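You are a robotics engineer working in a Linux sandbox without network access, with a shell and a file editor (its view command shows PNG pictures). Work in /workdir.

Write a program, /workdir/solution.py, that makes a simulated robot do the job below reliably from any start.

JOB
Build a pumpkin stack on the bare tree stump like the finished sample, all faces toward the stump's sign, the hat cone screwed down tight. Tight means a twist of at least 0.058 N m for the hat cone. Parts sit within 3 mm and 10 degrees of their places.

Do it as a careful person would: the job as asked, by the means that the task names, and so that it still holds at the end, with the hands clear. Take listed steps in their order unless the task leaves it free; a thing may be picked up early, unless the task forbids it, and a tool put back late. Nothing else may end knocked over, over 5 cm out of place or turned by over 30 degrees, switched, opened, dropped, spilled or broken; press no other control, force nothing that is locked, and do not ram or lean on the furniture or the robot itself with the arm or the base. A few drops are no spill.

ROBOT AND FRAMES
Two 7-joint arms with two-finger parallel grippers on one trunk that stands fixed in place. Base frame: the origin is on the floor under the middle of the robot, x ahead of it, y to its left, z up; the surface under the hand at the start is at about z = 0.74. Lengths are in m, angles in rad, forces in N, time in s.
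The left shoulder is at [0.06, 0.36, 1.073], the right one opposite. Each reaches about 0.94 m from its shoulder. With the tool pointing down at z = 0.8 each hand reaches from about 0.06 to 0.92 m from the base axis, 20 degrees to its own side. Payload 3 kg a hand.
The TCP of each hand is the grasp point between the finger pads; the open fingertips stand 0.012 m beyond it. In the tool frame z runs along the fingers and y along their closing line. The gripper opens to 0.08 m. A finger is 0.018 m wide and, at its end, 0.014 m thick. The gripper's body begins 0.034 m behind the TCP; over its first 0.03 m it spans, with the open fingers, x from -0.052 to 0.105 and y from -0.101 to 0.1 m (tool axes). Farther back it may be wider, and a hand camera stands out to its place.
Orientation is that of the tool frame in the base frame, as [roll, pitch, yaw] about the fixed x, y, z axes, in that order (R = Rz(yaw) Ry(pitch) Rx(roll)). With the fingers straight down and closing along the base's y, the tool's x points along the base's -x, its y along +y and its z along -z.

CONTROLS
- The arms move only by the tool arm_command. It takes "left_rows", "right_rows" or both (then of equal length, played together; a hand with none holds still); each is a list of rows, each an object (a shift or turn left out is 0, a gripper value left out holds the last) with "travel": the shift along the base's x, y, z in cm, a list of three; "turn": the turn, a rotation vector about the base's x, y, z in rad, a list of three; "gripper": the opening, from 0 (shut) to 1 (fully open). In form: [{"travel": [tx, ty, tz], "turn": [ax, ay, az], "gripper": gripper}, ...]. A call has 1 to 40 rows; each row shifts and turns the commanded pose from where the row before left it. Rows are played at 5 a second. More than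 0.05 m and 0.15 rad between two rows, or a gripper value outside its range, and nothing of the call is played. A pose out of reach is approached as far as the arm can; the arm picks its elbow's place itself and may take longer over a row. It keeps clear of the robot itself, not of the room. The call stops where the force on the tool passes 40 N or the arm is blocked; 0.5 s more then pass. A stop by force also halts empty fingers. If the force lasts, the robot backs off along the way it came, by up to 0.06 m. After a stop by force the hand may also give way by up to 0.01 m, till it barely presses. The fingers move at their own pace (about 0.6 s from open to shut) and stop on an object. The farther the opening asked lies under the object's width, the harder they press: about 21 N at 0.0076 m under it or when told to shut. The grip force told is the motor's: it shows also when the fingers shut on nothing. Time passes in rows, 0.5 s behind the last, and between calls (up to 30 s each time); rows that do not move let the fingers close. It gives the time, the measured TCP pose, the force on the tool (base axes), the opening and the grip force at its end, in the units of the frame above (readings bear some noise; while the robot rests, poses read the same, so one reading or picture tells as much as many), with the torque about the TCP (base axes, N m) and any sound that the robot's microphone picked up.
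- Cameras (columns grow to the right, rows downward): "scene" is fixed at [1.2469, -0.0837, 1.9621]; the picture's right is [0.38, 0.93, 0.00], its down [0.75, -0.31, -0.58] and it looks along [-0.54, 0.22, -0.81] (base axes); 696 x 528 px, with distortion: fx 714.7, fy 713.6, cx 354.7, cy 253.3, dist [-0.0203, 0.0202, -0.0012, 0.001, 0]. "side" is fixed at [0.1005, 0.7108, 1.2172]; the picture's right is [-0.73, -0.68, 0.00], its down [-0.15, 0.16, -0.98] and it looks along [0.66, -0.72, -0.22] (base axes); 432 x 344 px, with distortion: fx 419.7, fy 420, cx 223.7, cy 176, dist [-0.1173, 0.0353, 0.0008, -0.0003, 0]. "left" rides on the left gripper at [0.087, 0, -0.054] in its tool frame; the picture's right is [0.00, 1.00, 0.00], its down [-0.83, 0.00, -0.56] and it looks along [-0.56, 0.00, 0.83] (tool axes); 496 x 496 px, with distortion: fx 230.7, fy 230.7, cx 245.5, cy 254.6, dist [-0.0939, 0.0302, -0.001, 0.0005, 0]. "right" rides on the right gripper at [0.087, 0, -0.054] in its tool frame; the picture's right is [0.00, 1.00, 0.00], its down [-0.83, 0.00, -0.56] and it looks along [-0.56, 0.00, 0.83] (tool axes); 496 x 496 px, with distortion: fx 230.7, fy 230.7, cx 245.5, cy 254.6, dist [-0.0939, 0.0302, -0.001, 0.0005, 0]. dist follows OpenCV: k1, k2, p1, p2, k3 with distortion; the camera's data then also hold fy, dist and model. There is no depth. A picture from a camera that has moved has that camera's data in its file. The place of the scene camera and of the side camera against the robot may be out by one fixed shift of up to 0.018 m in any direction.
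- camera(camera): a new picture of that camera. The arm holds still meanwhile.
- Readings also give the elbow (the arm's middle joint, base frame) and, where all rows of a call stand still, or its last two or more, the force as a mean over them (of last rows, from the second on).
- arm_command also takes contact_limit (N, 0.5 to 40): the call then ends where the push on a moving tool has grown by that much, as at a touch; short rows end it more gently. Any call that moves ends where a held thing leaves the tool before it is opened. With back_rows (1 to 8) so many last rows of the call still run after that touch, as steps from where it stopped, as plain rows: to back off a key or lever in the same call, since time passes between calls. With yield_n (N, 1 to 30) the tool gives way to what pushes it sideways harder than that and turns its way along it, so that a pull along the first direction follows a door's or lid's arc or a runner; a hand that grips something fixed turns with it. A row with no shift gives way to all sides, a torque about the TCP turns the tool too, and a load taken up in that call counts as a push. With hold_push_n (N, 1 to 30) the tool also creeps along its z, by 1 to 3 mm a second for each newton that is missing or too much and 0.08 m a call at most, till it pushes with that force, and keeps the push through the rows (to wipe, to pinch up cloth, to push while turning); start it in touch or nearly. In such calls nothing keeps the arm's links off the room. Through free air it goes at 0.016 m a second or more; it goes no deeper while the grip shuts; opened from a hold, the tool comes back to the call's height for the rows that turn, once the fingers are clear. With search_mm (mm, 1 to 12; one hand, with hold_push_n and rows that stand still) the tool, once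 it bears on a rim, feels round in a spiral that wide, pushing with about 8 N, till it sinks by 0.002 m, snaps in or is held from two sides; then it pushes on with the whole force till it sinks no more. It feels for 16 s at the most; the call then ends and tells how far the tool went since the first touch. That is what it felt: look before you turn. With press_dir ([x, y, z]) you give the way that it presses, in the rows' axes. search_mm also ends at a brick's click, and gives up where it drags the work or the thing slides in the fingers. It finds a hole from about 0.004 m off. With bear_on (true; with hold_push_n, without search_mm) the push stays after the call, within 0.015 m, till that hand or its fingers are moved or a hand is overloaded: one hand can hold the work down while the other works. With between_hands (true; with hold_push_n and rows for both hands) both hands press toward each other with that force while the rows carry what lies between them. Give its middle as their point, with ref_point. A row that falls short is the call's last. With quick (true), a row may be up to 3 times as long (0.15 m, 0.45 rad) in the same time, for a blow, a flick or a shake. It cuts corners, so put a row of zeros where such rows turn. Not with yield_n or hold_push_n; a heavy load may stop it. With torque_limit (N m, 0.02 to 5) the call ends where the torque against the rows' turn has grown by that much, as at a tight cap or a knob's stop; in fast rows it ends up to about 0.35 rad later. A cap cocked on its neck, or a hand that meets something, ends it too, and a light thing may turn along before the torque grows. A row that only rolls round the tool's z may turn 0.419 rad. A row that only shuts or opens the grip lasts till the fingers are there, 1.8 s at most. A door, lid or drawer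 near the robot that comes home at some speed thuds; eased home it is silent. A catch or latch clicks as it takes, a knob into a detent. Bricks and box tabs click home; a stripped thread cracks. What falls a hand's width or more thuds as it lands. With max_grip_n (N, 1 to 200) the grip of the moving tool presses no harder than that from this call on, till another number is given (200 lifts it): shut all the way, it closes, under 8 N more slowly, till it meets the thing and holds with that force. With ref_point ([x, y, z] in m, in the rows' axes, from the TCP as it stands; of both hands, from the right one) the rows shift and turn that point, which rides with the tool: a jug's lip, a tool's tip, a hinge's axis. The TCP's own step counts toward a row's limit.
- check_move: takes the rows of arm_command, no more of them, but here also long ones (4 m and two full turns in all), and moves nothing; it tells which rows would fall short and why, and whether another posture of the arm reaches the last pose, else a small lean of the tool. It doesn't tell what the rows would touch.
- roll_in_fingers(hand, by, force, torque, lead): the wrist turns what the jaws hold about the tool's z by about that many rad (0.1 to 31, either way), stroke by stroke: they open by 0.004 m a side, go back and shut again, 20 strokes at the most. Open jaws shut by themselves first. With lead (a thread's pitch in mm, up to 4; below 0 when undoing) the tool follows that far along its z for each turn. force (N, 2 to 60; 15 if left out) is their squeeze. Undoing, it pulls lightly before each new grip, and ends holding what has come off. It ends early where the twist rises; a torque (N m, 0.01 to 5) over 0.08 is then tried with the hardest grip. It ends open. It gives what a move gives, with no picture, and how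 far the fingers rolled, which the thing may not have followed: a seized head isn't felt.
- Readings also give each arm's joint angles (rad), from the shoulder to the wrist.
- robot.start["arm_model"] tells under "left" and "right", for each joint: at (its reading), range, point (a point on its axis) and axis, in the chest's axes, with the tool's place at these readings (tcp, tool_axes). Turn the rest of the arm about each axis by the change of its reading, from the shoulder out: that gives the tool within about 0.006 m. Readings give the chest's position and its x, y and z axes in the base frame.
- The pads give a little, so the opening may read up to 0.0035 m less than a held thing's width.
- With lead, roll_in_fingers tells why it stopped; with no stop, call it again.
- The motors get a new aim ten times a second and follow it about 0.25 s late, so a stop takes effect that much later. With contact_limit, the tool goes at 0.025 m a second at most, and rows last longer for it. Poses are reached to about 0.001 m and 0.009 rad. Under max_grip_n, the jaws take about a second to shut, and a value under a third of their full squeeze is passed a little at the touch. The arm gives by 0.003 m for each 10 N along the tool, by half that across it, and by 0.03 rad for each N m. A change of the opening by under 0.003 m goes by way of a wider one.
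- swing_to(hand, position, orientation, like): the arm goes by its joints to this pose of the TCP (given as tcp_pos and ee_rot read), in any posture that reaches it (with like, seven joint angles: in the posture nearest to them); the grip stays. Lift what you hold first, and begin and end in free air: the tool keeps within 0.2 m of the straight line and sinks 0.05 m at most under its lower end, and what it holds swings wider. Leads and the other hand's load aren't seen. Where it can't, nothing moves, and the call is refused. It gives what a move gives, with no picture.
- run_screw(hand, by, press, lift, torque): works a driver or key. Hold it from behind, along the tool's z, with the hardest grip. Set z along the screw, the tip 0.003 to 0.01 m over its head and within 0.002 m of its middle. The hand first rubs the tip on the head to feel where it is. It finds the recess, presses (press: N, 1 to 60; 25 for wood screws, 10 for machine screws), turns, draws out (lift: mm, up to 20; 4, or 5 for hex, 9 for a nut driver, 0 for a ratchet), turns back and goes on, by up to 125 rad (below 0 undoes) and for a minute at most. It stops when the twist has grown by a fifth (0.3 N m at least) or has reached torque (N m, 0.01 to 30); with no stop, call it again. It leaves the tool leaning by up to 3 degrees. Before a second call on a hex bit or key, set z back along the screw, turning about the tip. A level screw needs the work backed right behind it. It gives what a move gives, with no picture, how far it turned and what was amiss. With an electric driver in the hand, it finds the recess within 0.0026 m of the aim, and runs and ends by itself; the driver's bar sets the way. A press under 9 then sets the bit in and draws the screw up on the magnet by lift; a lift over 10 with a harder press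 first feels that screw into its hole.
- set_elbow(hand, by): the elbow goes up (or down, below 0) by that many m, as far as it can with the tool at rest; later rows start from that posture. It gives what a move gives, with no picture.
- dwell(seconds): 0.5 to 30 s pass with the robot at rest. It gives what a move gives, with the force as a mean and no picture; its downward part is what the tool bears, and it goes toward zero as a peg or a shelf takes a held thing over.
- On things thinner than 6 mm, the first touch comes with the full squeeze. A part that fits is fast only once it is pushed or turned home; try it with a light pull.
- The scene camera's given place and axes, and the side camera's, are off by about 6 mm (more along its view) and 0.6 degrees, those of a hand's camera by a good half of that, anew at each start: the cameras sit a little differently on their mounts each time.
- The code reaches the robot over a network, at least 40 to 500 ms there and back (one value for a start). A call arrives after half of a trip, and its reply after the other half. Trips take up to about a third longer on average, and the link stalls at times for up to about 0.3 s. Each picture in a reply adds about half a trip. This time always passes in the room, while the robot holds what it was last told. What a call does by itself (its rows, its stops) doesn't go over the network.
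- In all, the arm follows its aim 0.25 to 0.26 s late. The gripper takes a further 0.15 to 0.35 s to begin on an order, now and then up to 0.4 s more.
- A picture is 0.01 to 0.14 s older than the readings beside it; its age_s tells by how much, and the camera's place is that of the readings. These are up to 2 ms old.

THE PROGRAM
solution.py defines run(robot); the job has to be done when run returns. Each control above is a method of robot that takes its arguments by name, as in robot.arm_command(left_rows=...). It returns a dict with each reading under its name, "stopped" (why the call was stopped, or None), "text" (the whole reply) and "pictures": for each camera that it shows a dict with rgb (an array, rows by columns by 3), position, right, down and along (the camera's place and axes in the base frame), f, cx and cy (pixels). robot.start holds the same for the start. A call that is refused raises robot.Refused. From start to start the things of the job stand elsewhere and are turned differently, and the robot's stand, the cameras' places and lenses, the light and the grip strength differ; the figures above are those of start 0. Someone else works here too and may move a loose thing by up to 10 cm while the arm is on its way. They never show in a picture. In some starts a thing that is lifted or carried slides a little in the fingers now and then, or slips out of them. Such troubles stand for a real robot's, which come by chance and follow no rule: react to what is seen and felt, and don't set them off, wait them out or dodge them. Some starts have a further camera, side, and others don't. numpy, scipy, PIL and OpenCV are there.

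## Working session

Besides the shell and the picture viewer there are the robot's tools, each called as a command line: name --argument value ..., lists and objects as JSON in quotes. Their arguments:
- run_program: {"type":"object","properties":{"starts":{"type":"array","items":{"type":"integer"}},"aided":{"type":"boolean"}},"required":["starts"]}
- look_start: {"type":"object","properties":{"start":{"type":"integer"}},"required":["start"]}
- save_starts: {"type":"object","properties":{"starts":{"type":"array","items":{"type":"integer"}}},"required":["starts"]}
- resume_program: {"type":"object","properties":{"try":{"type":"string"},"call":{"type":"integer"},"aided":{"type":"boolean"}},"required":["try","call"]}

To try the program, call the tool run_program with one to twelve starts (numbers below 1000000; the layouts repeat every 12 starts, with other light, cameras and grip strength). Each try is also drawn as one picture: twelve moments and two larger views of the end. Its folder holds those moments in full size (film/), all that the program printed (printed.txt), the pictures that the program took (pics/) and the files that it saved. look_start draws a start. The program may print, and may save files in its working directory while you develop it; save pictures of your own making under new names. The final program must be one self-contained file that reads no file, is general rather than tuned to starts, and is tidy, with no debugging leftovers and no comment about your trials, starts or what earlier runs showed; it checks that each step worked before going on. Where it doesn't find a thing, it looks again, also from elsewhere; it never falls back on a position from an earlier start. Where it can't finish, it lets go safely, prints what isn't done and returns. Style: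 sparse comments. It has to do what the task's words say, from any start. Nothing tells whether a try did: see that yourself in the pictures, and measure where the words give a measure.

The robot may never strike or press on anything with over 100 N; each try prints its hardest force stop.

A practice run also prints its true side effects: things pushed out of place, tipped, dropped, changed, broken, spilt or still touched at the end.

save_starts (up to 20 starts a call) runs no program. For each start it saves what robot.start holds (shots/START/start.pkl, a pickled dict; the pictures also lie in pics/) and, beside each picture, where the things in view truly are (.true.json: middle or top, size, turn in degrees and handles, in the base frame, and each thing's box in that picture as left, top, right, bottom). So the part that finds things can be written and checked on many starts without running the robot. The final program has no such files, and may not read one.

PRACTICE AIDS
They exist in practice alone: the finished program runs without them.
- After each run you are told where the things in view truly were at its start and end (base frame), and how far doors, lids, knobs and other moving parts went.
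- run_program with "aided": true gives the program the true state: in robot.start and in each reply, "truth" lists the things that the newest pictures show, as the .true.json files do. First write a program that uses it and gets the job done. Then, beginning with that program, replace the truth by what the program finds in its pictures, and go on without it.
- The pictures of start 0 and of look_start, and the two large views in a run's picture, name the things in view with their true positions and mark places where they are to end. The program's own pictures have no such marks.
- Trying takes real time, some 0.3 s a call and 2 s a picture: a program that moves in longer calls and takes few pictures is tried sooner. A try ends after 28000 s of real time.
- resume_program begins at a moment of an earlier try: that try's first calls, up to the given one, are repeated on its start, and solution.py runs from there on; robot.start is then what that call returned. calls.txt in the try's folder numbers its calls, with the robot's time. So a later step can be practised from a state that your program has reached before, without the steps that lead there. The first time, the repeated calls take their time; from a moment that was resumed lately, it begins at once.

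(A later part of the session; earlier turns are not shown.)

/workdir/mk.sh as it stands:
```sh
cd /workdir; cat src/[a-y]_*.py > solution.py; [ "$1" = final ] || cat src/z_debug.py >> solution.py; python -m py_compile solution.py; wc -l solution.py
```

```bash
cd /workdir && bash mk.sh && wc -l solution.py src/*.py && cat src/a_base.py src/b_things.py
```

```text
1406 solution.py
  1406 solution.py
    75 src/a_base.py
   130 src/b_things.py
   156 src/c_view.py
   234 src/d_scene.py
   156 src/e_arm.py
   214 src/f_plan.py
   377 src/g_job.py
    64 src/z_debug.py
  2812 total
import itertools

import cv2
import numpy as np
from scipy import ndimage
from scipy.spatial.transform import Rotation as Rot

TAU = 2 * np.pi
UP = np.array([0.0, 0.0, 1.0])
ROUND = np.radians(np.arange(360.0))


class Setback(Exception):
    """A step did not work out; it may be tried again after a fresh look."""


def wrap(angle, period=TAU):
    return (angle + period / 2) % period - period / 2


def norm(v):
    return np.linalg.norm(v, axis=-1)


def unit(v):
    return v / (norm(v)[..., None] + 1e-12)


def dot(a, b):
    return np.einsum("...i,...i", a, b)


def heading(angle):
    return np.stack([np.cos(angle), np.sin(angle), np.zeros_like(angle)], -1)


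def bearing(v):
    return np.arctan2(v[..., 1], v[..., 0])


def turned(rotvec):
    return Rot.from_rotvec(rotvec).as_matrix()


def grid(*ranges):
    return np.stack(np.meshgrid(*ranges, indexing="ij"), -1).reshape(-1, len(ranges))


class Frame:
    def __init__(self, at, axes=np.eye(3)):
        self.at, self.axes = np.array(at, float), axes

    def __matmul__(self, inner):
        return Frame(self.outer(inner.at), self.axes @ inner.axes)

    def inverse(self):
        return Frame(-self.at @ self.axes, self.axes.T)

    def outer(self, points):
        return points @ self.axes.T + self.at

    def inner(self, points):
        return (points - self.at) @ self.axes

    def nudged(self, twist):
        return self @ Frame(twist[:3], turned(twist[3:]))

    def facing(self, yaw):
        return Frame(self.at, turned(UP * yaw))

    @property
    def yaw(self):
        return bearing(self.axes[:, 0])


POST_TOP, STUD_TOP = 0.146, 0.158
LOWEST_GRIP = 0.0175
DARK = (-0.35, -0.35, -0.3)
NO_BULK = np.zeros((0, 4))
# Range of hue in degrees, range of saturation, least relative step at the rim.
PAINTS = {"orange": (8, 29, 0.66, 1, 0.2), "green": (70, 140, 0.3, 1, 0.2), "purple": (240, 305, 0.25, 1, 0.2),
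          "yellow": (37, 68, 0.28, 1, 0.25), "wood": (21, 42, 0.28, 0.87, 0.07), "black": (0, 360, 0, 0.5, 0.5),
          "plaster": (22, 45, 0.2, 0.62, 0)}


def ring(radius, z, count=48):
    return heading(np.linspace(0, TAU, count, endpoint=False)) * radius + UP * z


def lathe(*profile):
    return np.concatenate([ring(radius, z) for radius, z in profile])


def square(width, *levels):
    return grid([-width / 2, width / 2], [-width / 2, width / 2], levels)


def balls(size, z, radius=0.0, count=1):
    return np.c_[ring(radius, z, count), np.full(count, size)]


class Thing:
    """A shape round the z axis with its foot at the origin and its front toward x.

    Outlines are convex point sets, each with the colour step from outside to inside it; later
    ones cover earlier ones. The paints are those of the first outlines. The bulk is a set of
    balls that blocks sight and motion. The tumble is the tilt at which it may lie after a fall.
    """

    def __init__(self, name, paints, outlines, bulk, grip=(0, 0), folds=1, tumble=0.0):
        self.name, self.paints, self.upright = name, paints, (outlines, np.concatenate(bulk), grip)
        self.radius, self.height = outlines[0][0][:, 0].max(), outlines[len(paints) - 1][0][:, 2].max()
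        self.twins, self.tumble, self.seat = ROUND[::360 // folds], tumble, 0.0
        self.frame, self.views, self.front_known, self.fallen = None, [], False, False
        self.lay(0)

    def lay(self, tilt):
        """Take the shape that the thing has at rest with its top tipped so far toward x."""
        outlines, bulk, grip = self.upright
        if tilt:
            (body, step), axes = outlines[0], turned([0, tilt, 0])
            waist = axes[:, 2] * body[body[:, 0] > 0.95 * self.radius, 2].mean()
            rest = Frame([-waist[0], 0, -min((shape @ axes[2]).min() for shape, _ in outlines)], axes)
            outlines, bulk = [(rest.outer(body), step)], np.c_[rest.outer(bulk[:, :3]), bulk[:, 3]]
            grip = max(rest.at[2] + waist[2], LOWEST_GRIP), 2 * self.radius - 0.001
        shown = 0 if tilt else len(self.paints) - 1
        self.tilt, self.outlines, self.bulk, (self.grip_height, self.grip_width) = tilt, outlines, bulk, grip
        self.paint, (self.painted, self.step) = self.paints[shown], outlines[shown]

    def rests(self):
        yaws = ROUND[::15] if self.tumble < np.pi else [0]
        return [(0, 0)] + [(self.tumble, yaw) for yaw in yaws if self.fallen]

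    def plain(self, points):
        return np.ones(len(points), bool)


class Pumpkin(Thing):
    def __init__(self, paint, radius, height, step, hole_step):
        def girth(u):
            return radius * (1 - 0.3 * abs(u) ** 2.66)

        u = np.sin(np.linspace(-1.4, 1.4, 15)) / np.sin(1.4)
        outlines = [(lathe(*zip(girth(u), (1 + u) * height / 2)), step), (square(0.0087, height), hole_step)]
        grip = max(height / 2 + 0.002, LOWEST_GRIP), 2 * radius - 0.002
        super().__init__(f"{paint} pumpkin", [paint], outlines, [balls(radius, height / 2)], grip, tumble=TAU / 4)
        u = np.linspace(-0.1, 0.65, 12)[:, None]
        self.skin = np.stack([ring(girth(v), (1 + v) * height / 2, 360) for v in u[:, 0]])
        self.front = (u > 0) & (abs(abs(wrap(ROUND)) - 0.335) < 0.22 * (1 - u / 0.55))

    def plain(self, points):
        """Whether points lie off the face, whose dark edges would pass for the outline."""
        return (abs(bearing(points)) > 0.72) | (points[:, 2] > 0.8 * self.height) | bool(self.tilt)

    def marked(self, colours, seen):
        paint = np.maximum(colours @ (self.step - np.mean(self.step)), 0)
        paint = np.where(seen, paint, np.median(paint[seen]))
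        return 2 * (1 - (paint + 2) / (ndimage.grey_closing(paint, (1, 41), mode="wrap") + 2))


class Stump(Thing):
    def __init__(self):
        outlines = [(lathe((0.0497, 0), (0.0426, 0.03)), DARK), (lathe((0.0426, 0.03)), (1, 0, -1)),
                    (square(0.0078, 0.03, POST_TOP), DARK)]
        bulk = [balls(0.019, 0.013, 0.033, 12)] + [balls(0.0065, z) for z in np.linspace(0.03, 0.152, 13)]
        super().__init__("stump", ["black", "wood"], outlines, bulk, (STUD_TOP + 0.002, 0.006))
        z = np.array([0.005, 0.007, 0.009, 0.017, 0.019, 0.021])[:, None]
        self.skin = np.stack([ring(0.0497 - 0.237 * v, v, 360) for v in z[:, 0]])
        self.front = (z > 0.013) * np.clip(37.5 - np.degrees(abs(wrap(ROUND))), 0, 1)

    @staticmethod
    def marked(colours, seen):
        light = colours[..., 1:].mean(-1)
        bark = light[:3].min(0)
        rise = ndimage.grey_closing(np.where(seen, light - bark, 0), (1, 27), mode="wrap")
        return rise / np.maximum(ndimage.maximum_filter(rise, (1, 13), mode="wrap"), 1.6 * bark + 4)


def make_parts():
    brim = [(lathe((0.028, 0), (0.028, 0.004)), DARK), (lathe((0.0148, 0.004), (0.0148, 0.014)), (0.6, 0.4, -1)),
            (square(0.0086, 0.014), (-0.5, -0.5, 0.5))]
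    brim_bulk = [balls(0.008, 0, 0.022, 10), balls(0.017, 0.003)]
    cone = [(lathe((0.0144, 0), (0.014, 0.0126), (0.0014, 0.05)), DARK)]
    cone_bulk = [balls(0.016, 0.008), balls(0.011, 0.027), balls(0.007, 0.044)]
    return [Pumpkin("orange", 0.0283, 0.040, (0.92, -0.78, -0.38), (-0.6, -0.3, -0.1)),
            Pumpkin("green", 0.0241, 0.034, (-0.68, 1.12, -0.68), DARK),
            Pumpkin("purple", 0.0203, 0.0286, (0.12, -1.08, 0.72), DARK),
            Thing("hat brim", ["black", "yellow"], brim, brim_bulk, (0.0185, 0.029), folds=4, tumble=np.pi),
            Thing("hat cone", ["black"], cone, cone_bulk, (0.018, 0.028), folds=12, tumble=1.92)]


def stacked(things):
    """Give each thing its seat in the stack and return the whole stack as one thing."""
    outlines, bulk, seat = [], [], 0.0
    for thing in things:
        outlines += [(shape + UP * seat, step) for shape, step in thing.outlines[:len(thing.paints)]]
        bulk.append(thing.bulk + [0, 0, seat, 0.002])
        thing.seat, seat = seat, seat + thing.height
    return Thing("sample", things[0].paints, outlines, bulk)


def bulk_of(things):
    return np.concatenate([np.c_[t.frame.outer(t.bulk[:, :3]), t.bulk[:, 3]] for t in things if t.frame] + [NO_BULK])
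```

```bash
cd /workdir && cat src/c_view.py src/e_arm.py
```

```text
def past_hand(eye, points, width):
    """Whether points are seen past the fingers and the palm; all in the tool frame."""
    way = points - eye
    cut = eye + way * (eye[0] / np.maximum(-way[..., :1], 1e-6))
    finger = (cut[..., 2] < 0.023) & (abs(abs(cut[..., 1]) - width / 2 - 0.0195) < 0.0165)
    return (points[..., 0] > 0.012) | ~(finger | (cut[..., 2] < -0.024))


def past_bulk(eye, points, bulk):
    way, centres = points - eye, bulk[:, :3] - eye
    along = unit(way) @ np.swapaxes(centres, -1, -2)
    nearest = np.clip(along, 0, norm(way)[..., None])
    return (dot(centres, centres)[..., None, :] + nearest * (nearest - 2 * along) > bulk[:, 3] ** 2).all(-1)


def painted(paint, colours):
    hue, saturation, _ = cv2.cvtColor(colours.reshape(1, -1, 3), cv2.COLOR_RGB2HSV)[0].T
    low, high, pale, rich, _ = PAINTS[paint]
    return ((hue >= low) & (hue <= high) & (saturation >= pale) & (saturation <= rich)).reshape(colours.shape[:-1])


class View:
    def __init__(self, picture, mount=np.zeros(6), tool=None, width=0.08):
        self.rgb = cv2.GaussianBlur(picture["rgb"].astype(np.float32), (0, 0), 0.5)
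        axes = Rot.from_matrix(np.c_[picture["right"], picture["down"], picture["along"]]).as_matrix()
        self.given, self.mount, self.tool, self.width = Frame(picture["position"], axes), mount, tool, width
        self.focus = np.array([picture["f"], picture.get("fy", picture["f"])])
        self.centre = np.array([picture["cx"], picture["cy"]])
        self.distortion = picture.get("dist", np.zeros(5))

    @property
    def eye(self):
        return self.given.nudged(self.mount)

    def project(self, points, mount_change=0):
        local = self.given.nudged(self.mount + mount_change).inner(points)
        x, y = (np.clip(local[..., k] / np.maximum(local[..., 2], 1e-4), -1.6, 1.6) for k in (0, 1))
        k1, k2, p1, p2, k3 = self.distortion
        r = np.minimum(x * x + y * y, 1.3 * dot(self.centre / self.focus, self.centre / self.focus))
        scale = 1 + r * (k1 + r * (k2 + r * k3)) + 2 * (p1 * y + p2 * x)
        return np.stack([x * scale + p2 * r, y * scale + p1 * r], -1) * self.focus + self.centre

    def sample(self, pixels):
        return cv2.remap(self.rgb, pixels.astype(np.float32), None, cv2.INTER_CUBIC, borderMode=cv2.BORDER_REPLICATE)

    def colours(self, points):
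        pixels = np.clip(self.project(points).round().astype(int), 0, np.array(self.rgb.shape[1::-1]) - 1)
        return self.rgb[pixels[..., 1], pixels[..., 0]]

    def sees(self, points, bulk=NO_BULK):
        pixels, eye = self.project(points), self.eye.at
        seen = ((pixels > 4) & (pixels < np.array(self.rgb.shape[1::-1]) - 5)).all(-1)
        if self.tool:
            seen &= past_hand(self.tool.inner(eye), self.tool.inner(points), self.width)
        return seen & past_bulk(eye, points, bulk)

    def match(self, thing, feet, bulk, axes):
        """For each foot: the share of the thing's rim that shows its paint inside and not outside."""
        shape = thing.painted @ axes.T
        ray = unit(feet + shape.mean(0) - self.eye.at)
        across = unit(np.cross(ray, UP))
        spokes = ring(1, 0, 16)[:, :2] @ np.stack([across, np.cross(ray, across)], 1)
        corners = shape[::2][np.argmax(spokes @ shape[::2].T, -1)]
        rim = feet[:, None] + (2 * corners + np.roll(corners, 1, 1) + np.roll(corners, -1, 1)) / 4
        inside, outside = self.colours(rim - 0.0035 * spokes), self.colours(rim + 0.0045 * spokes)
        edge = (inside - outside) @ thing.step > PAINTS[thing.paint][4] * inside.max(-1) + 3
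        return (painted(thing.paint, inside) & edge & self.sees(rim, bulk)).mean(1)

    def paint_share(self, thing, feet, axes, count):
        """For each foot: the share of points within the thing that show its paint."""
        probes = thing.painted[(np.arange(count) * 0.618 % 1 * len(thing.painted)).astype(int)]
        colours = self.colours(feet[..., None, :] + (0.8 * probes + 0.2 * thing.painted.mean(0)) @ axes.T)
        return (painted(thing.paint, colours) & ((colours.max(-1) < 140) | (thing.paint != "black"))).mean(-1)

    def search(self, thing, feet, bulk=NO_BULK, axes=np.eye(3)):
        likely = np.flatnonzero(self.paint_share(thing, feet, axes, 5) > 0.3)
        scores = np.zeros(len(feet))
        for k in range(0, len(likely), 1000):
            scores[likely[k:k + 1000]] = self.match(thing, feet[likely[k:k + 1000]], bulk, axes)
        return scores

    def trace(self, thing, bulk, reach):
        """Points of the thing's outlines, the pixels where their edges show, and the edges' normals."""
        found, covers = [], []
        for shape, step in reversed(thing.outlines):
            flat = self.project(thing.frame.outer(shape))
            order = cv2.convexHull(flat.astype(np.float32), returnPoints=False)[:, 0]
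            if len(order) < 3 or np.ptp(flat, axis=0).min() < 2.1 * reach:
                continue
            after = np.roll(order, -1)
            lengths, normals = norm(flat[after] - flat[order]), unit((flat[after] - flat[order])[:, ::-1] * [1, -1])
            ends = np.cumsum(lengths)
            stations = np.arange(0, ends[-1], max(1.5, ends[-1] / 80))
            side = np.searchsorted(ends, stations).clip(0, len(ends) - 1)
            left = ends[side] - stations
            points = shape[after[side]] + (shape[order] - shape[after])[side] * (left / lengths[side])[:, None]
            pixels, normal = self.project(thing.frame.outer(points)), normals[side]
            good = self.sees(thing.frame.outer(points), bulk) & thing.plain(points)
            if len(shape) < 10:
                good &= np.minimum(left, lengths[side] - left) > 1.5
            for cover, offsets in covers:
                good &= (pixels @ cover.T - offsets).max(1) > 2.5
            covers.append((normals, dot(flat[order], normals)))
            shifts = np.arange(-reach - 1.5, reach + 1.6, 0.5)
            profile = self.sample(pixels[:, None] + normal[:, None] * shifts[:, None]) @ step
            fall, shifts = profile[:, :-4] - profile[:, 4:], shifts[3:-3]
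            best = np.argmax(fall[:, 1:-1] * np.exp(-0.5 * (shifts / reach) ** 2), 1)
            before, peak, behind = (fall[np.arange(len(best)), best + k] for k in range(3))
            shift = shifts[best] + 0.25 * np.clip((before - behind) / np.minimum(before - 2 * peak + behind, -1e-6), -3, 3)
            found.append(np.c_[points, pixels + normal * shift[:, None], normal][good & (peak > 5)])
        return np.split(np.concatenate(found + [np.zeros((0, 7))]), [3, 5], 1)

    def front_votes(self, thing, frame, bulk):
        """Evidence for each whole degree of yaw that the face or sign is there, and how much was on view."""
        skin = frame.outer(thing.skin)
        normals = unit(np.cross(np.roll(skin, -1, 1) - np.roll(skin, 1, 1), np.gradient(skin, axis=0)))
        weight = sharpness(self.eye.at, skin, normals) * self.sees(skin, bulk)
        if not weight.any():
            return np.zeros((2, 360))
        marked = np.clip(thing.marked(self.sample(self.project(skin)), weight > 0), 0, 1)
        spectrum = np.fft.rfft([weight * (2 * marked - 1), weight]) * np.fft.rfft(thing.front / thing.front.sum()).conj()
        return np.fft.irfft(spectrum.sum(1))


def sharpness(eye, points, normals):
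    way = eye - points
    return np.clip((dot(unit(way), normals) - 0.25) * 0.3 / np.maximum(norm(way), 0.15), 0, 1)


def fit(sights, modes, reaches):
    """Shift the camera's mount and the things until their outlines lie on the edges in the views.

    sights lists (thing, views, bulk that may hide it); each mode holds a twist, one standard
    deviation long, for the mount and for each thing.
    """
    def misses(step):
        mount, *twists = np.tensordot(step, modes, 1)
        return np.concatenate([dot(view.project(sights[k][0].frame.nudged(twists[k]).outer(points), mount) - pixels, normals)
                               for k, view, (points, pixels, normals) in edges])

    total, identity = np.zeros(len(modes)), np.eye(len(modes))
    for reach in reaches:
        edges = [(k, view, view.trace(thing, bulk, reach)) for k, (thing, views, bulk) in enumerate(sights) for view in views]
        step, miss = 0 * total, misses(0 * total)
        slopes = np.stack([(misses(0.01 * mode) - miss) / 0.01 for mode in identity], 1)
        for _ in range(10):
            weighted = slopes.T / (1 + ((miss + slopes @ step) / (0.25 * reach)) ** 2)
            step = -np.linalg.solve(weighted @ slopes + identity, weighted @ miss + total)
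        total += step
        mount, *twists = np.tensordot(step, modes, 1)
        for _, view, _ in edges[:1]:
            view.mount += mount
        for (thing, _, _), twist in zip(sights, twists):
            thing.frame = thing.frame.nudged(twist)


STILL = {"travel": [0, 0, 0]}
SPARE_REACH = 0.008
ERROR_BOUND = np.array([0.003, 0.003, 0.001, 0.02, 0.02])


def tool_axes(pose):
    out, lean = heading(pose[..., 3]), pose[..., 4:5]
    x = out * np.cos(lean) + UP * np.sin(lean)
    z = out * np.sin(lean) - UP * np.cos(lean)
    return np.stack([x, np.cross(z, x), z], -1)


def pose_of(tool):
    return np.r_[tool.at, bearing(tool.axes[:, 1]) + np.pi / 2, np.arctan2(tool.axes[2, 0], -tool.axes[2, 2])]


def raised(pose, by):
    return pose + np.multiply.outer(by, [0, 0, 1, 0, 0])


class Arm:
    """Poses are (x, y, z, bearing of the camera's side, lean of the fingers toward that side)."""

    def __init__(self, robot, side):
        self.robot, self.side, self.state = robot, side, robot.start
        model = robot.start["arm_model"][side]
        points, axes = np.array(model["point"]), np.array(model["axis"])
        self.shoulder = points[0] + robot.start["chest position"]
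        self.mirror = np.sign(axes[0, 2])
        self.limits = np.array(model["range"])
        upper, fore = points[3] - points[0], points[4] - points[3]
        self.upper, self.fore = norm(upper), norm(fore)
        self.upper_kink = np.arccos(abs(unit(upper) @ axes[2]))
        self.fore_kink = np.arccos(abs(unit(fore) @ axes[4]))
        self.crank = norm(np.cross(points[6] - points[5], axes[6]))
        self.hand = abs((model["tcp"] - points[5]) @ axes[6])
        self.gripped = 0.0
        self.sync()

    def read(self, name):
        return np.array(self.state[f"{self.side}_{name}"])

    def frame(self):
        return Frame(self.read("tcp_pos"), Rot.from_euler("xyz", self.read("ee_rot")).as_matrix())

    def measured(self):
        return self.unwind(pose_of(self.frame()))

    def sync(self):
        self.pose, self.axes = self.measured(), self.frame().axes

    def unwind(self, pose):
        pose = np.array(pose, float)
        middle = bearing(pose[..., :3] - self.shoulder) + np.pi - self.mirror * self.limits[6].mean()
        pose[..., 3] = middle + wrap(pose[..., 3] - middle)
        return pose

    def posture(self, pose):
        """Elbow-up joint angles, the reach left over, and the wrist's links as capsules."""
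        axes = tool_axes(pose)
        z = axes[..., 2]
        flange = pose[..., :3] - self.hand * z
        forearm = unit(flange - self.shoulder)
        for _ in range(6):
            crank = unit(forearm - dot(forearm, z)[..., None] * z)
            wrist = flange - self.crank * crank
            way = wrist - self.shoulder
            span, out = norm(way), heading(bearing(way))
            rise, gap = np.arcsin(way[..., 2] / span), self.upper**2 - self.fore**2
            lift = np.arccos(np.clip((span**2 + gap) / (2 * span * self.upper), -1, 1)) + self.upper_kink
            dip = np.arccos(np.clip((span**2 - gap) / (2 * span * self.fore), -1, 1)) + self.fore_kink
            forearm = out * np.cos(rise - dip)[..., None] + UP * np.sin(rise - dip)[..., None]
        elbow_axis, wrist_axis = np.cross(UP, out), unit(np.cross(forearm, z))
        roll = np.arctan2(dot(np.cross(elbow_axis, wrist_axis), forearm), dot(elbow_axis, wrist_axis))
        level = bearing(pose[..., :3] - self.shoulder) + np.pi - pose[..., 3]
        spin = level + wrap(np.arctan2(dot(crank, axes[..., 1]), -dot(crank, axes[..., 0])) - level)
        joints = np.stack([self.mirror * bearing(way), np.pi / 2 - rise - lift, 0 * span, lift + dip,
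                           self.mirror * roll, np.arccos(dot(forearm, z)), self.mirror * spin], -1)
        aside = self.mirror * wrist_axis
        links = [(flange - 0.05 * z, flange + 0.08 * z, 0.048), (flange, wrist, 0.052),
                 (wrist, wrist + 0.08 * aside, 0.058),
                 (wrist + 0.08 * aside, wrist + 0.05 * aside - 0.2 * forearm, 0.054),
                 (wrist - 0.2 * forearm, wrist - 0.38 * forearm, 0.07)]
        return joints, self.upper + self.fore - span, links

    def reaches(self, pose):
        joints, slack, _ = self.posture(pose)
        inside = (joints > self.limits[:, 0] + 0.2) & (joints < self.limits[:, 1] - 0.2)
        return inside.all(-1) & (slack > SPARE_REACH - 0.001) & (joints[..., 5] > 0.35)

    def drawn_in(self, pose):
        pose = np.array(pose, float)
        for _ in range(3):
            short = np.maximum(SPARE_REACH - self.posture(pose)[1], 0)
            pose[..., :3] -= heading(bearing(pose[..., :3] - self.shoulder)) * short[..., None]
        return pose

    def play(self, rows, **options):
        try:
            self.state = self.robot.arm_command(**{f"{self.side}_rows": rows}, **options)
        except self.robot.Refused as refusal:
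            self.sync()
            raise Setback(f"a move was refused: {refusal}") from refusal
        pushing = "hold_push_n" in options
        arrived = not self.state["stopped"] and (pushing or norm(self.read("tcp_pos") - self.pose[:3]) < 0.008)
        if pushing or not arrived:
            self.sync()
        if self.read("width") < self.gripped / 2:
            self.gripped = 0.0
            raise Setback("the fingers have lost their hold")
        return arrived

    def move(self, *goals, step=0.03, turn_step=0.14, **options):
        rows = []
        for goal in goals:
            start, way = self.pose, goal - self.pose
            count = int(max(norm(way[:3]) / step, norm(way[3:]) / turn_step)) + 1
            for k in range(count):
                self.pose = start + way * (k + 1) / count
                axes = tool_axes(self.pose)
                turn = Rot.from_matrix(axes @ self.axes.T).as_rotvec()
                self.axes = axes
                rows.append({"travel": (way[:3] / count * 100).tolist(), "turn": turn.tolist()})
                if len(rows) == 39:
                    if not self.play(rows, **options):
                        return False
                    rows = []
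        return self.play(rows + [STILL], **options)

    def settle(self, goal, height=0.012):
        """Come down on the goal in steps, each making up for the errors of those before."""
        offset = 0
        for aim in raised(goal, [height, 0.008, 0.004, 0]):
            if not self.move(aim + offset, step=0.005, contact_limit=4):
                return False
            offset += 0.7 * np.clip(aim - self.measured(), -ERROR_BOUND, ERROR_BOUND)
        return True

    def open(self, width):
        self.gripped = 0.0
        self.play([{"gripper": float(min(width / 0.08, 1))}, STILL, STILL])

    def shut_on(self, width, **options):
        shut = self.play([{"gripper": 0}, STILL, STILL], **options)
        if shut and abs(self.read("width") - width) < 0.004:
            self.gripped = width
        return bool(self.gripped)

    def twist(self):
        moments = []
        for _ in range(6):
            self.play([STILL])
            moments.append(self.read("moment")[2])
        return np.mean(moments)
```

```bash
cd /workdir && cat src/d_scene.py
```

```text
NEARBY = grid(np.linspace(-0.009, 0.009, 7), np.linspace(-0.009, 0.009, 7), [0])
ALONG_TABLE = 0.01 * np.eye(6)[:2]


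def peak(spots, scores):
    best = spots[np.argmax(scores)]
    return spots[(scores >= 0.95 * scores.max()) & (norm(spots - best) < 0.015)].mean(0)


def patch(centre, half, step=0.003):
    return centre + grid(np.arange(-half, half, step), np.arange(-half, half, step), [0])


def fit_alone(thing, views, bulk, twists, reaches):
    fit([(thing, views, bulk)], np.stack([np.zeros_like(twists), twists], 1), reaches)


def locate(thing, views, spots, bulk, needed):
    """Put the thing where and as the views show it best, if they show it well enough."""
    found, lying = False, thing.tilt
    for tilt, yaw in thing.rests():
        thing.lay(tilt)
        scores = np.mean([view.search(thing, spots, bulk, turned(UP * yaw)) for view in views], 0)
        if scores.max() > needed:
            thing.frame = Frame(peak(spots, scores)).facing(yaw)
            found, lying, needed = True, tilt, scores.max() + 0.04 * (not tilt)
    thing.lay(lying)
    return found


def read_sign(stump, bulk):
    votes, shown = sum(view.front_votes(stump, stump.frame, bulk) for view in stump.views)
    best = np.argmax(votes)
    near = votes[(best + np.arange(-10, 11)) % 360]
    if votes[best] > max(0.1, 0.55 * shown[best]) and near[10] - max(near[0], near[-1]) > 0.02:
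        between = 0.5 * (near[9] - near[11]) / (near[9] - 2 * near[10] + near[11] - 1e-9)
        stump.frame, stump.front_known = stump.frame.facing(stump.frame.yaw + np.radians(best + between)), True


def read_hole(part, bulk):
    """Turn the part so that its square hole lies as in the views; False if the hole does not show."""
    corners, rim = 0, part.frame.outer(ring(0.0052, part.height, 360))
    for view in part.views:
        shade = view.sample(view.project(rim)[None])[0] @ part.outlines[-1][1]
        corners -= view.sees(rim, bulk).all() * (shade * np.exp(4j * ROUND)).mean()
    if abs(corners) > 2:
        part.frame = part.frame.facing(part.frame.yaw + np.angle(corners) / 4)
    return abs(corners) > 2


def face_side(pumpkin, frame, views, bulk, by_exclusion=False):
    """Quarter turns from the frame's x to the side with the eyes, or None if the views leave it open."""
    votes, shown = sum(view.front_votes(pumpkin, frame, bulk) for view in views)[:, ::90]
    second, best = np.argsort(votes)[-2:]
    seen = votes[best] > max(0.05, 0.25 * shown[best], votes[second] + 0.05)
    return best if seen or by_exclusion and votes[second] < -0.12 and votes[best] > -0.01 else None


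def read_face(pumpkin, bulk):
    side = face_side(pumpkin, pumpkin.frame, pumpkin.views, bulk, by_exclusion=not pumpkin.fallen)
    flipped = pumpkin.frame @ Frame(UP * pumpkin.height, turned([np.pi, 0, 0]))
    if side is not None:
        pumpkin.frame, pumpkin.front_known = pumpkin.frame.facing(pumpkin.frame.yaw + side * TAU / 4), True
    elif pumpkin.fallen and face_side(pumpkin, flipped, pumpkin.views, bulk) is not None:
        pumpkin.lay(np.pi)


def in_hand(part, view, hold):
    """Where a held part shows in the tool frame, given where it was last."""
    part.frame, tool = view.tool @ hold, hold.inverse()
    slides = np.c_[tool.axes.T * [[0.002], [0.0005], [0.002]], np.zeros((3, 3))]
    turns = [0.03 * np.r_[np.cross(tool.at, tool.axes[:, 1]), tool.axes[:, 1]], np.r_[0, 0, 0, 0.1 * UP]]
    fit_alone(part, [view], NO_BULK, slides, (16, 10, 6))
    fit_alone(part, [view], NO_BULK, np.r_[slides, turns], (4, 2.5, 2))
    return view.tool.inverse() @ part.frame


class Scene:
    def __init__(self):
        self.stump, self.parts = Stump(), make_parts()
        self.brim, self.cone = self.parts[-2:]
        self.sample = stacked([self.stump] + self.parts)
        self.loose, self.held, self.built = [self.stump] + self.parts, [], []
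        self.centre = self.spots = self.sides = self.wall = None

    def assign(self, thing, group):
        for old in (self.loose, self.held, self.built):
            if thing in old:
                old.remove(thing)
        group.append(thing)
        thing.views = []

    def lose(self, thing):
        self.assign(thing, self.loose)
        thing.front_known = False
        if thing is self.stump:
            thing.frame = Frame([*thing.frame.at[:2], self.centre[2]])
        else:
            thing.frame, thing.fallen = None, True

    def bulk(self, *without):
        for part in self.built:
            part.frame = self.stump.frame and self.stump.frame @ Frame(UP * part.seat)
        return bulk_of(t for t in [self.sample] + self.loose + self.held + self.built if t not in without)

    def margin(self, points):
        return (self.sides[:, 3] - points @ self.sides[:, :3].T).min(-1)

    def room(self, thing, spots):
        others = [t for t in [self.sample] + self.loose if t.frame and t is not thing]
        return np.min([norm(spots - t.frame.at) - t.radius for t in others] + [np.ones(len(spots))], 0) - thing.radius

    def find_roughly(self, views, spots):
        """Place the work area from how large the coloured things look."""
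        places = []
        for view, thing in itertools.product(views, [self.stump] + self.parts[:-1]):
            if locate(thing, [view], spots, NO_BULK, 0.8):
                fit_alone(thing, [view], NO_BULK, 0.1 * np.eye(6)[:3], (5, 3, 2))
                places.append(thing.frame.at)
                thing.frame = None
        if len(places) > 1:
            middle = np.median(places, 0)
            self.centre = np.r_[np.mean([p for p in places if norm(p - middle) < 0.3] + [middle], 0)[:2], middle[2]]
        return len(places) > 1

    def find_table(self, views, shoulders):
        """Fit a rectangle to the bright top; the side with plaster beyond it stands at the wall."""
        angles, reach = ROUND[::2], np.arange(0.05, 0.34, 0.004)
        out, aside = heading(angles)[:, None, None], np.linspace(-0.11, 0.11, 23)[:, None, None]
        points = self.centre + out * reach[:, None] + np.cross(UP, out) * aside
        steps = 0
        for view in views:
            light = np.log(view.colours(points)[..., 0] + 30)
            steps += (np.clip(light[..., :-2] - light[..., 2:], -0.1, 0.15) * view.sees(points)[..., 1:-1]).mean(1)
        four = np.argmax(steps.max(1).reshape(4, -1).sum(0)) + np.arange(4) * 45
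        normals, spans = heading(angles[four]), reach[1:-1][steps[four].argmax(1)]
        self.sides = np.c_[normals, normals @ self.centre + spans]
        self.centre = self.centre + spans @ normals / 2
        spots = patch(self.centre, 0.3)
        self.spots = spots[self.margin(spots) > 0]

        def plaster(side):
            plane = grid([side[3] - side[:3] @ self.centre + 0.04], np.linspace(-0.15, 0.15, 9), [0, 0.03, 0.06, 0.09])
            plane = Frame(self.centre).facing(bearing(side)).outer(plane)
            hits = sum((painted("plaster", view.colours(plane)) & view.sees(plane)).sum() for view in views)
            return hits / (sum(view.sees(plane).sum() for view in views) + 5)

        far = [side for side in self.sides if (shoulders @ side[:3] < side[3]).all()]
        self.wall = max(far, key=plaster) + [0, 0, 0, 0.02]

    def find_sample(self, views):
        """The sample stands where several of its layers show on one axis."""
        spots = patch(self.centre, 0.4)
        spots = spots[self.room(self.sample, spots) > -0.01]
        layers = np.array([[view.search(t, spots + UP * t.seat) for t in [self.stump] + self.parts[:-1] if not t.tilt]
                           for view in views])
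        scores = (layers.sum(1) - layers.max(1)).max(0)
        if scores.max() > 0.8:
            self.sample.frame, self.sample.views = Frame(peak(spots, scores)), []
        return scores.max() > 0.8

    def open_share(self, thing):
        """How much of its rim a thing can show past what is stacked on it."""
        return 0.65 if thing is self.sample or thing is self.stump and self.built else 1

    def in_place(self, thing, view):
        """True if the view shows the thing where it was, False if it shows that place empty, else None."""
        bulk, share = self.bulk(thing, *self.built * (thing is self.stump)), self.open_share(thing)
        shown = view.sees(thing.frame.outer(thing.painted), bulk).mean()
        if view.match(thing, thing.frame.at + NEARBY, bulk, thing.frame.axes).max() > share * max(0.4, 0.55 * shown):
            return True
        return False if shown > 0.75 else None

    def track(self, view):
        for thing in self.loose + [self.sample]:
            there = bool(thing.frame) and self.in_place(thing, view)
            if there:
                thing.views.append(view)
            elif thing is not self.sample:
                spots = self.spots[self.room(thing, self.spots) > -0.008]
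                needed = self.open_share(thing) * (0.9 if there is None else 0.7)
                if locate(thing, [view], spots, self.bulk(thing, *self.built * (thing is self.stump)), needed):
                    thing.views, thing.front_known = [view], False
                elif there is not None:
                    thing.views = []
            elif there is not None:
                self.find_sample([view])

    def calibrate(self):
        """Fit the camera's seat on the hand and the table's height along with all places."""
        things = [t for t in [self.sample] + self.loose if t.frame]
        modes = np.zeros((7 + 2 * len(things), 1 + len(things), 6))
        modes[:6, 0] = np.diag([0.004] * 3 + [0.008] * 3)
        modes[6, 1:, 2] = 0.02
        for k in range(len(things)):
            modes[7 + 2 * k:9 + 2 * k, 1 + k] = ALONG_TABLE
        fit([(t, [] if t.fallen else t.views, self.bulk(t)) for t in things], modes, (7, 4, 2.5, 2))
        self.centre[2] = self.spots[:, 2] = self.sample.frame.at[2]

    def refine(self, thing):
        bulk = self.bulk(thing)
        if thing.fallen:
            locate(thing, thing.views[-4:], patch(thing.frame.at, 0.024), bulk, 0)
            thing.front_known = False
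        twists = np.r_[ALONG_TABLE, [np.r_[0, 0, 0, 0.2 * np.sin(thing.tilt) * UP]]]
        fit_alone(thing, thing.views[-1:], bulk, twists, (7, 4, 2))
        latest = thing.frame
        fit_alone(thing, thing.views[-6:], bulk, twists, (4, 2))
        if norm(thing.views[-1].project(latest.at) - thing.views[-1].project(thing.frame.at)) > 2:
            thing.frame, thing.views = latest, thing.views[-1:]
        if thing is self.stump:
            read_sign(thing, bulk)
        elif thing is self.cone or thing.tilt:
            thing.front_known = True
        elif thing is self.brim:
            thing.front_known |= read_hole(thing, bulk)
        elif read_hole(thing, bulk):
            read_face(thing, bulk)
            thing.front_known |= bool(thing.tilt)

    def height_off_seat(self, part, view):
        """How far above its seat a part of the stack shows; infinite if it does not show there."""
        bulk = self.bulk(*self.built)
        seat = part.frame
        if view.paint_share(part, seat.at, seat.axes, 60) < 0.45:
            return np.inf
        fit_alone(part, [view], bulk, np.diag([0.0005, 0.0005, 0.005, 0, 0, 0])[:3], (8, 4, 2))
        return part.frame.at[2] - seat.at[2]

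    def faces_sign(self, part, view):
        bulk = self.bulk(self.stump, *self.built)
        return not (isinstance(part, Pumpkin) and face_side(part, part.frame, [view], bulk))
```

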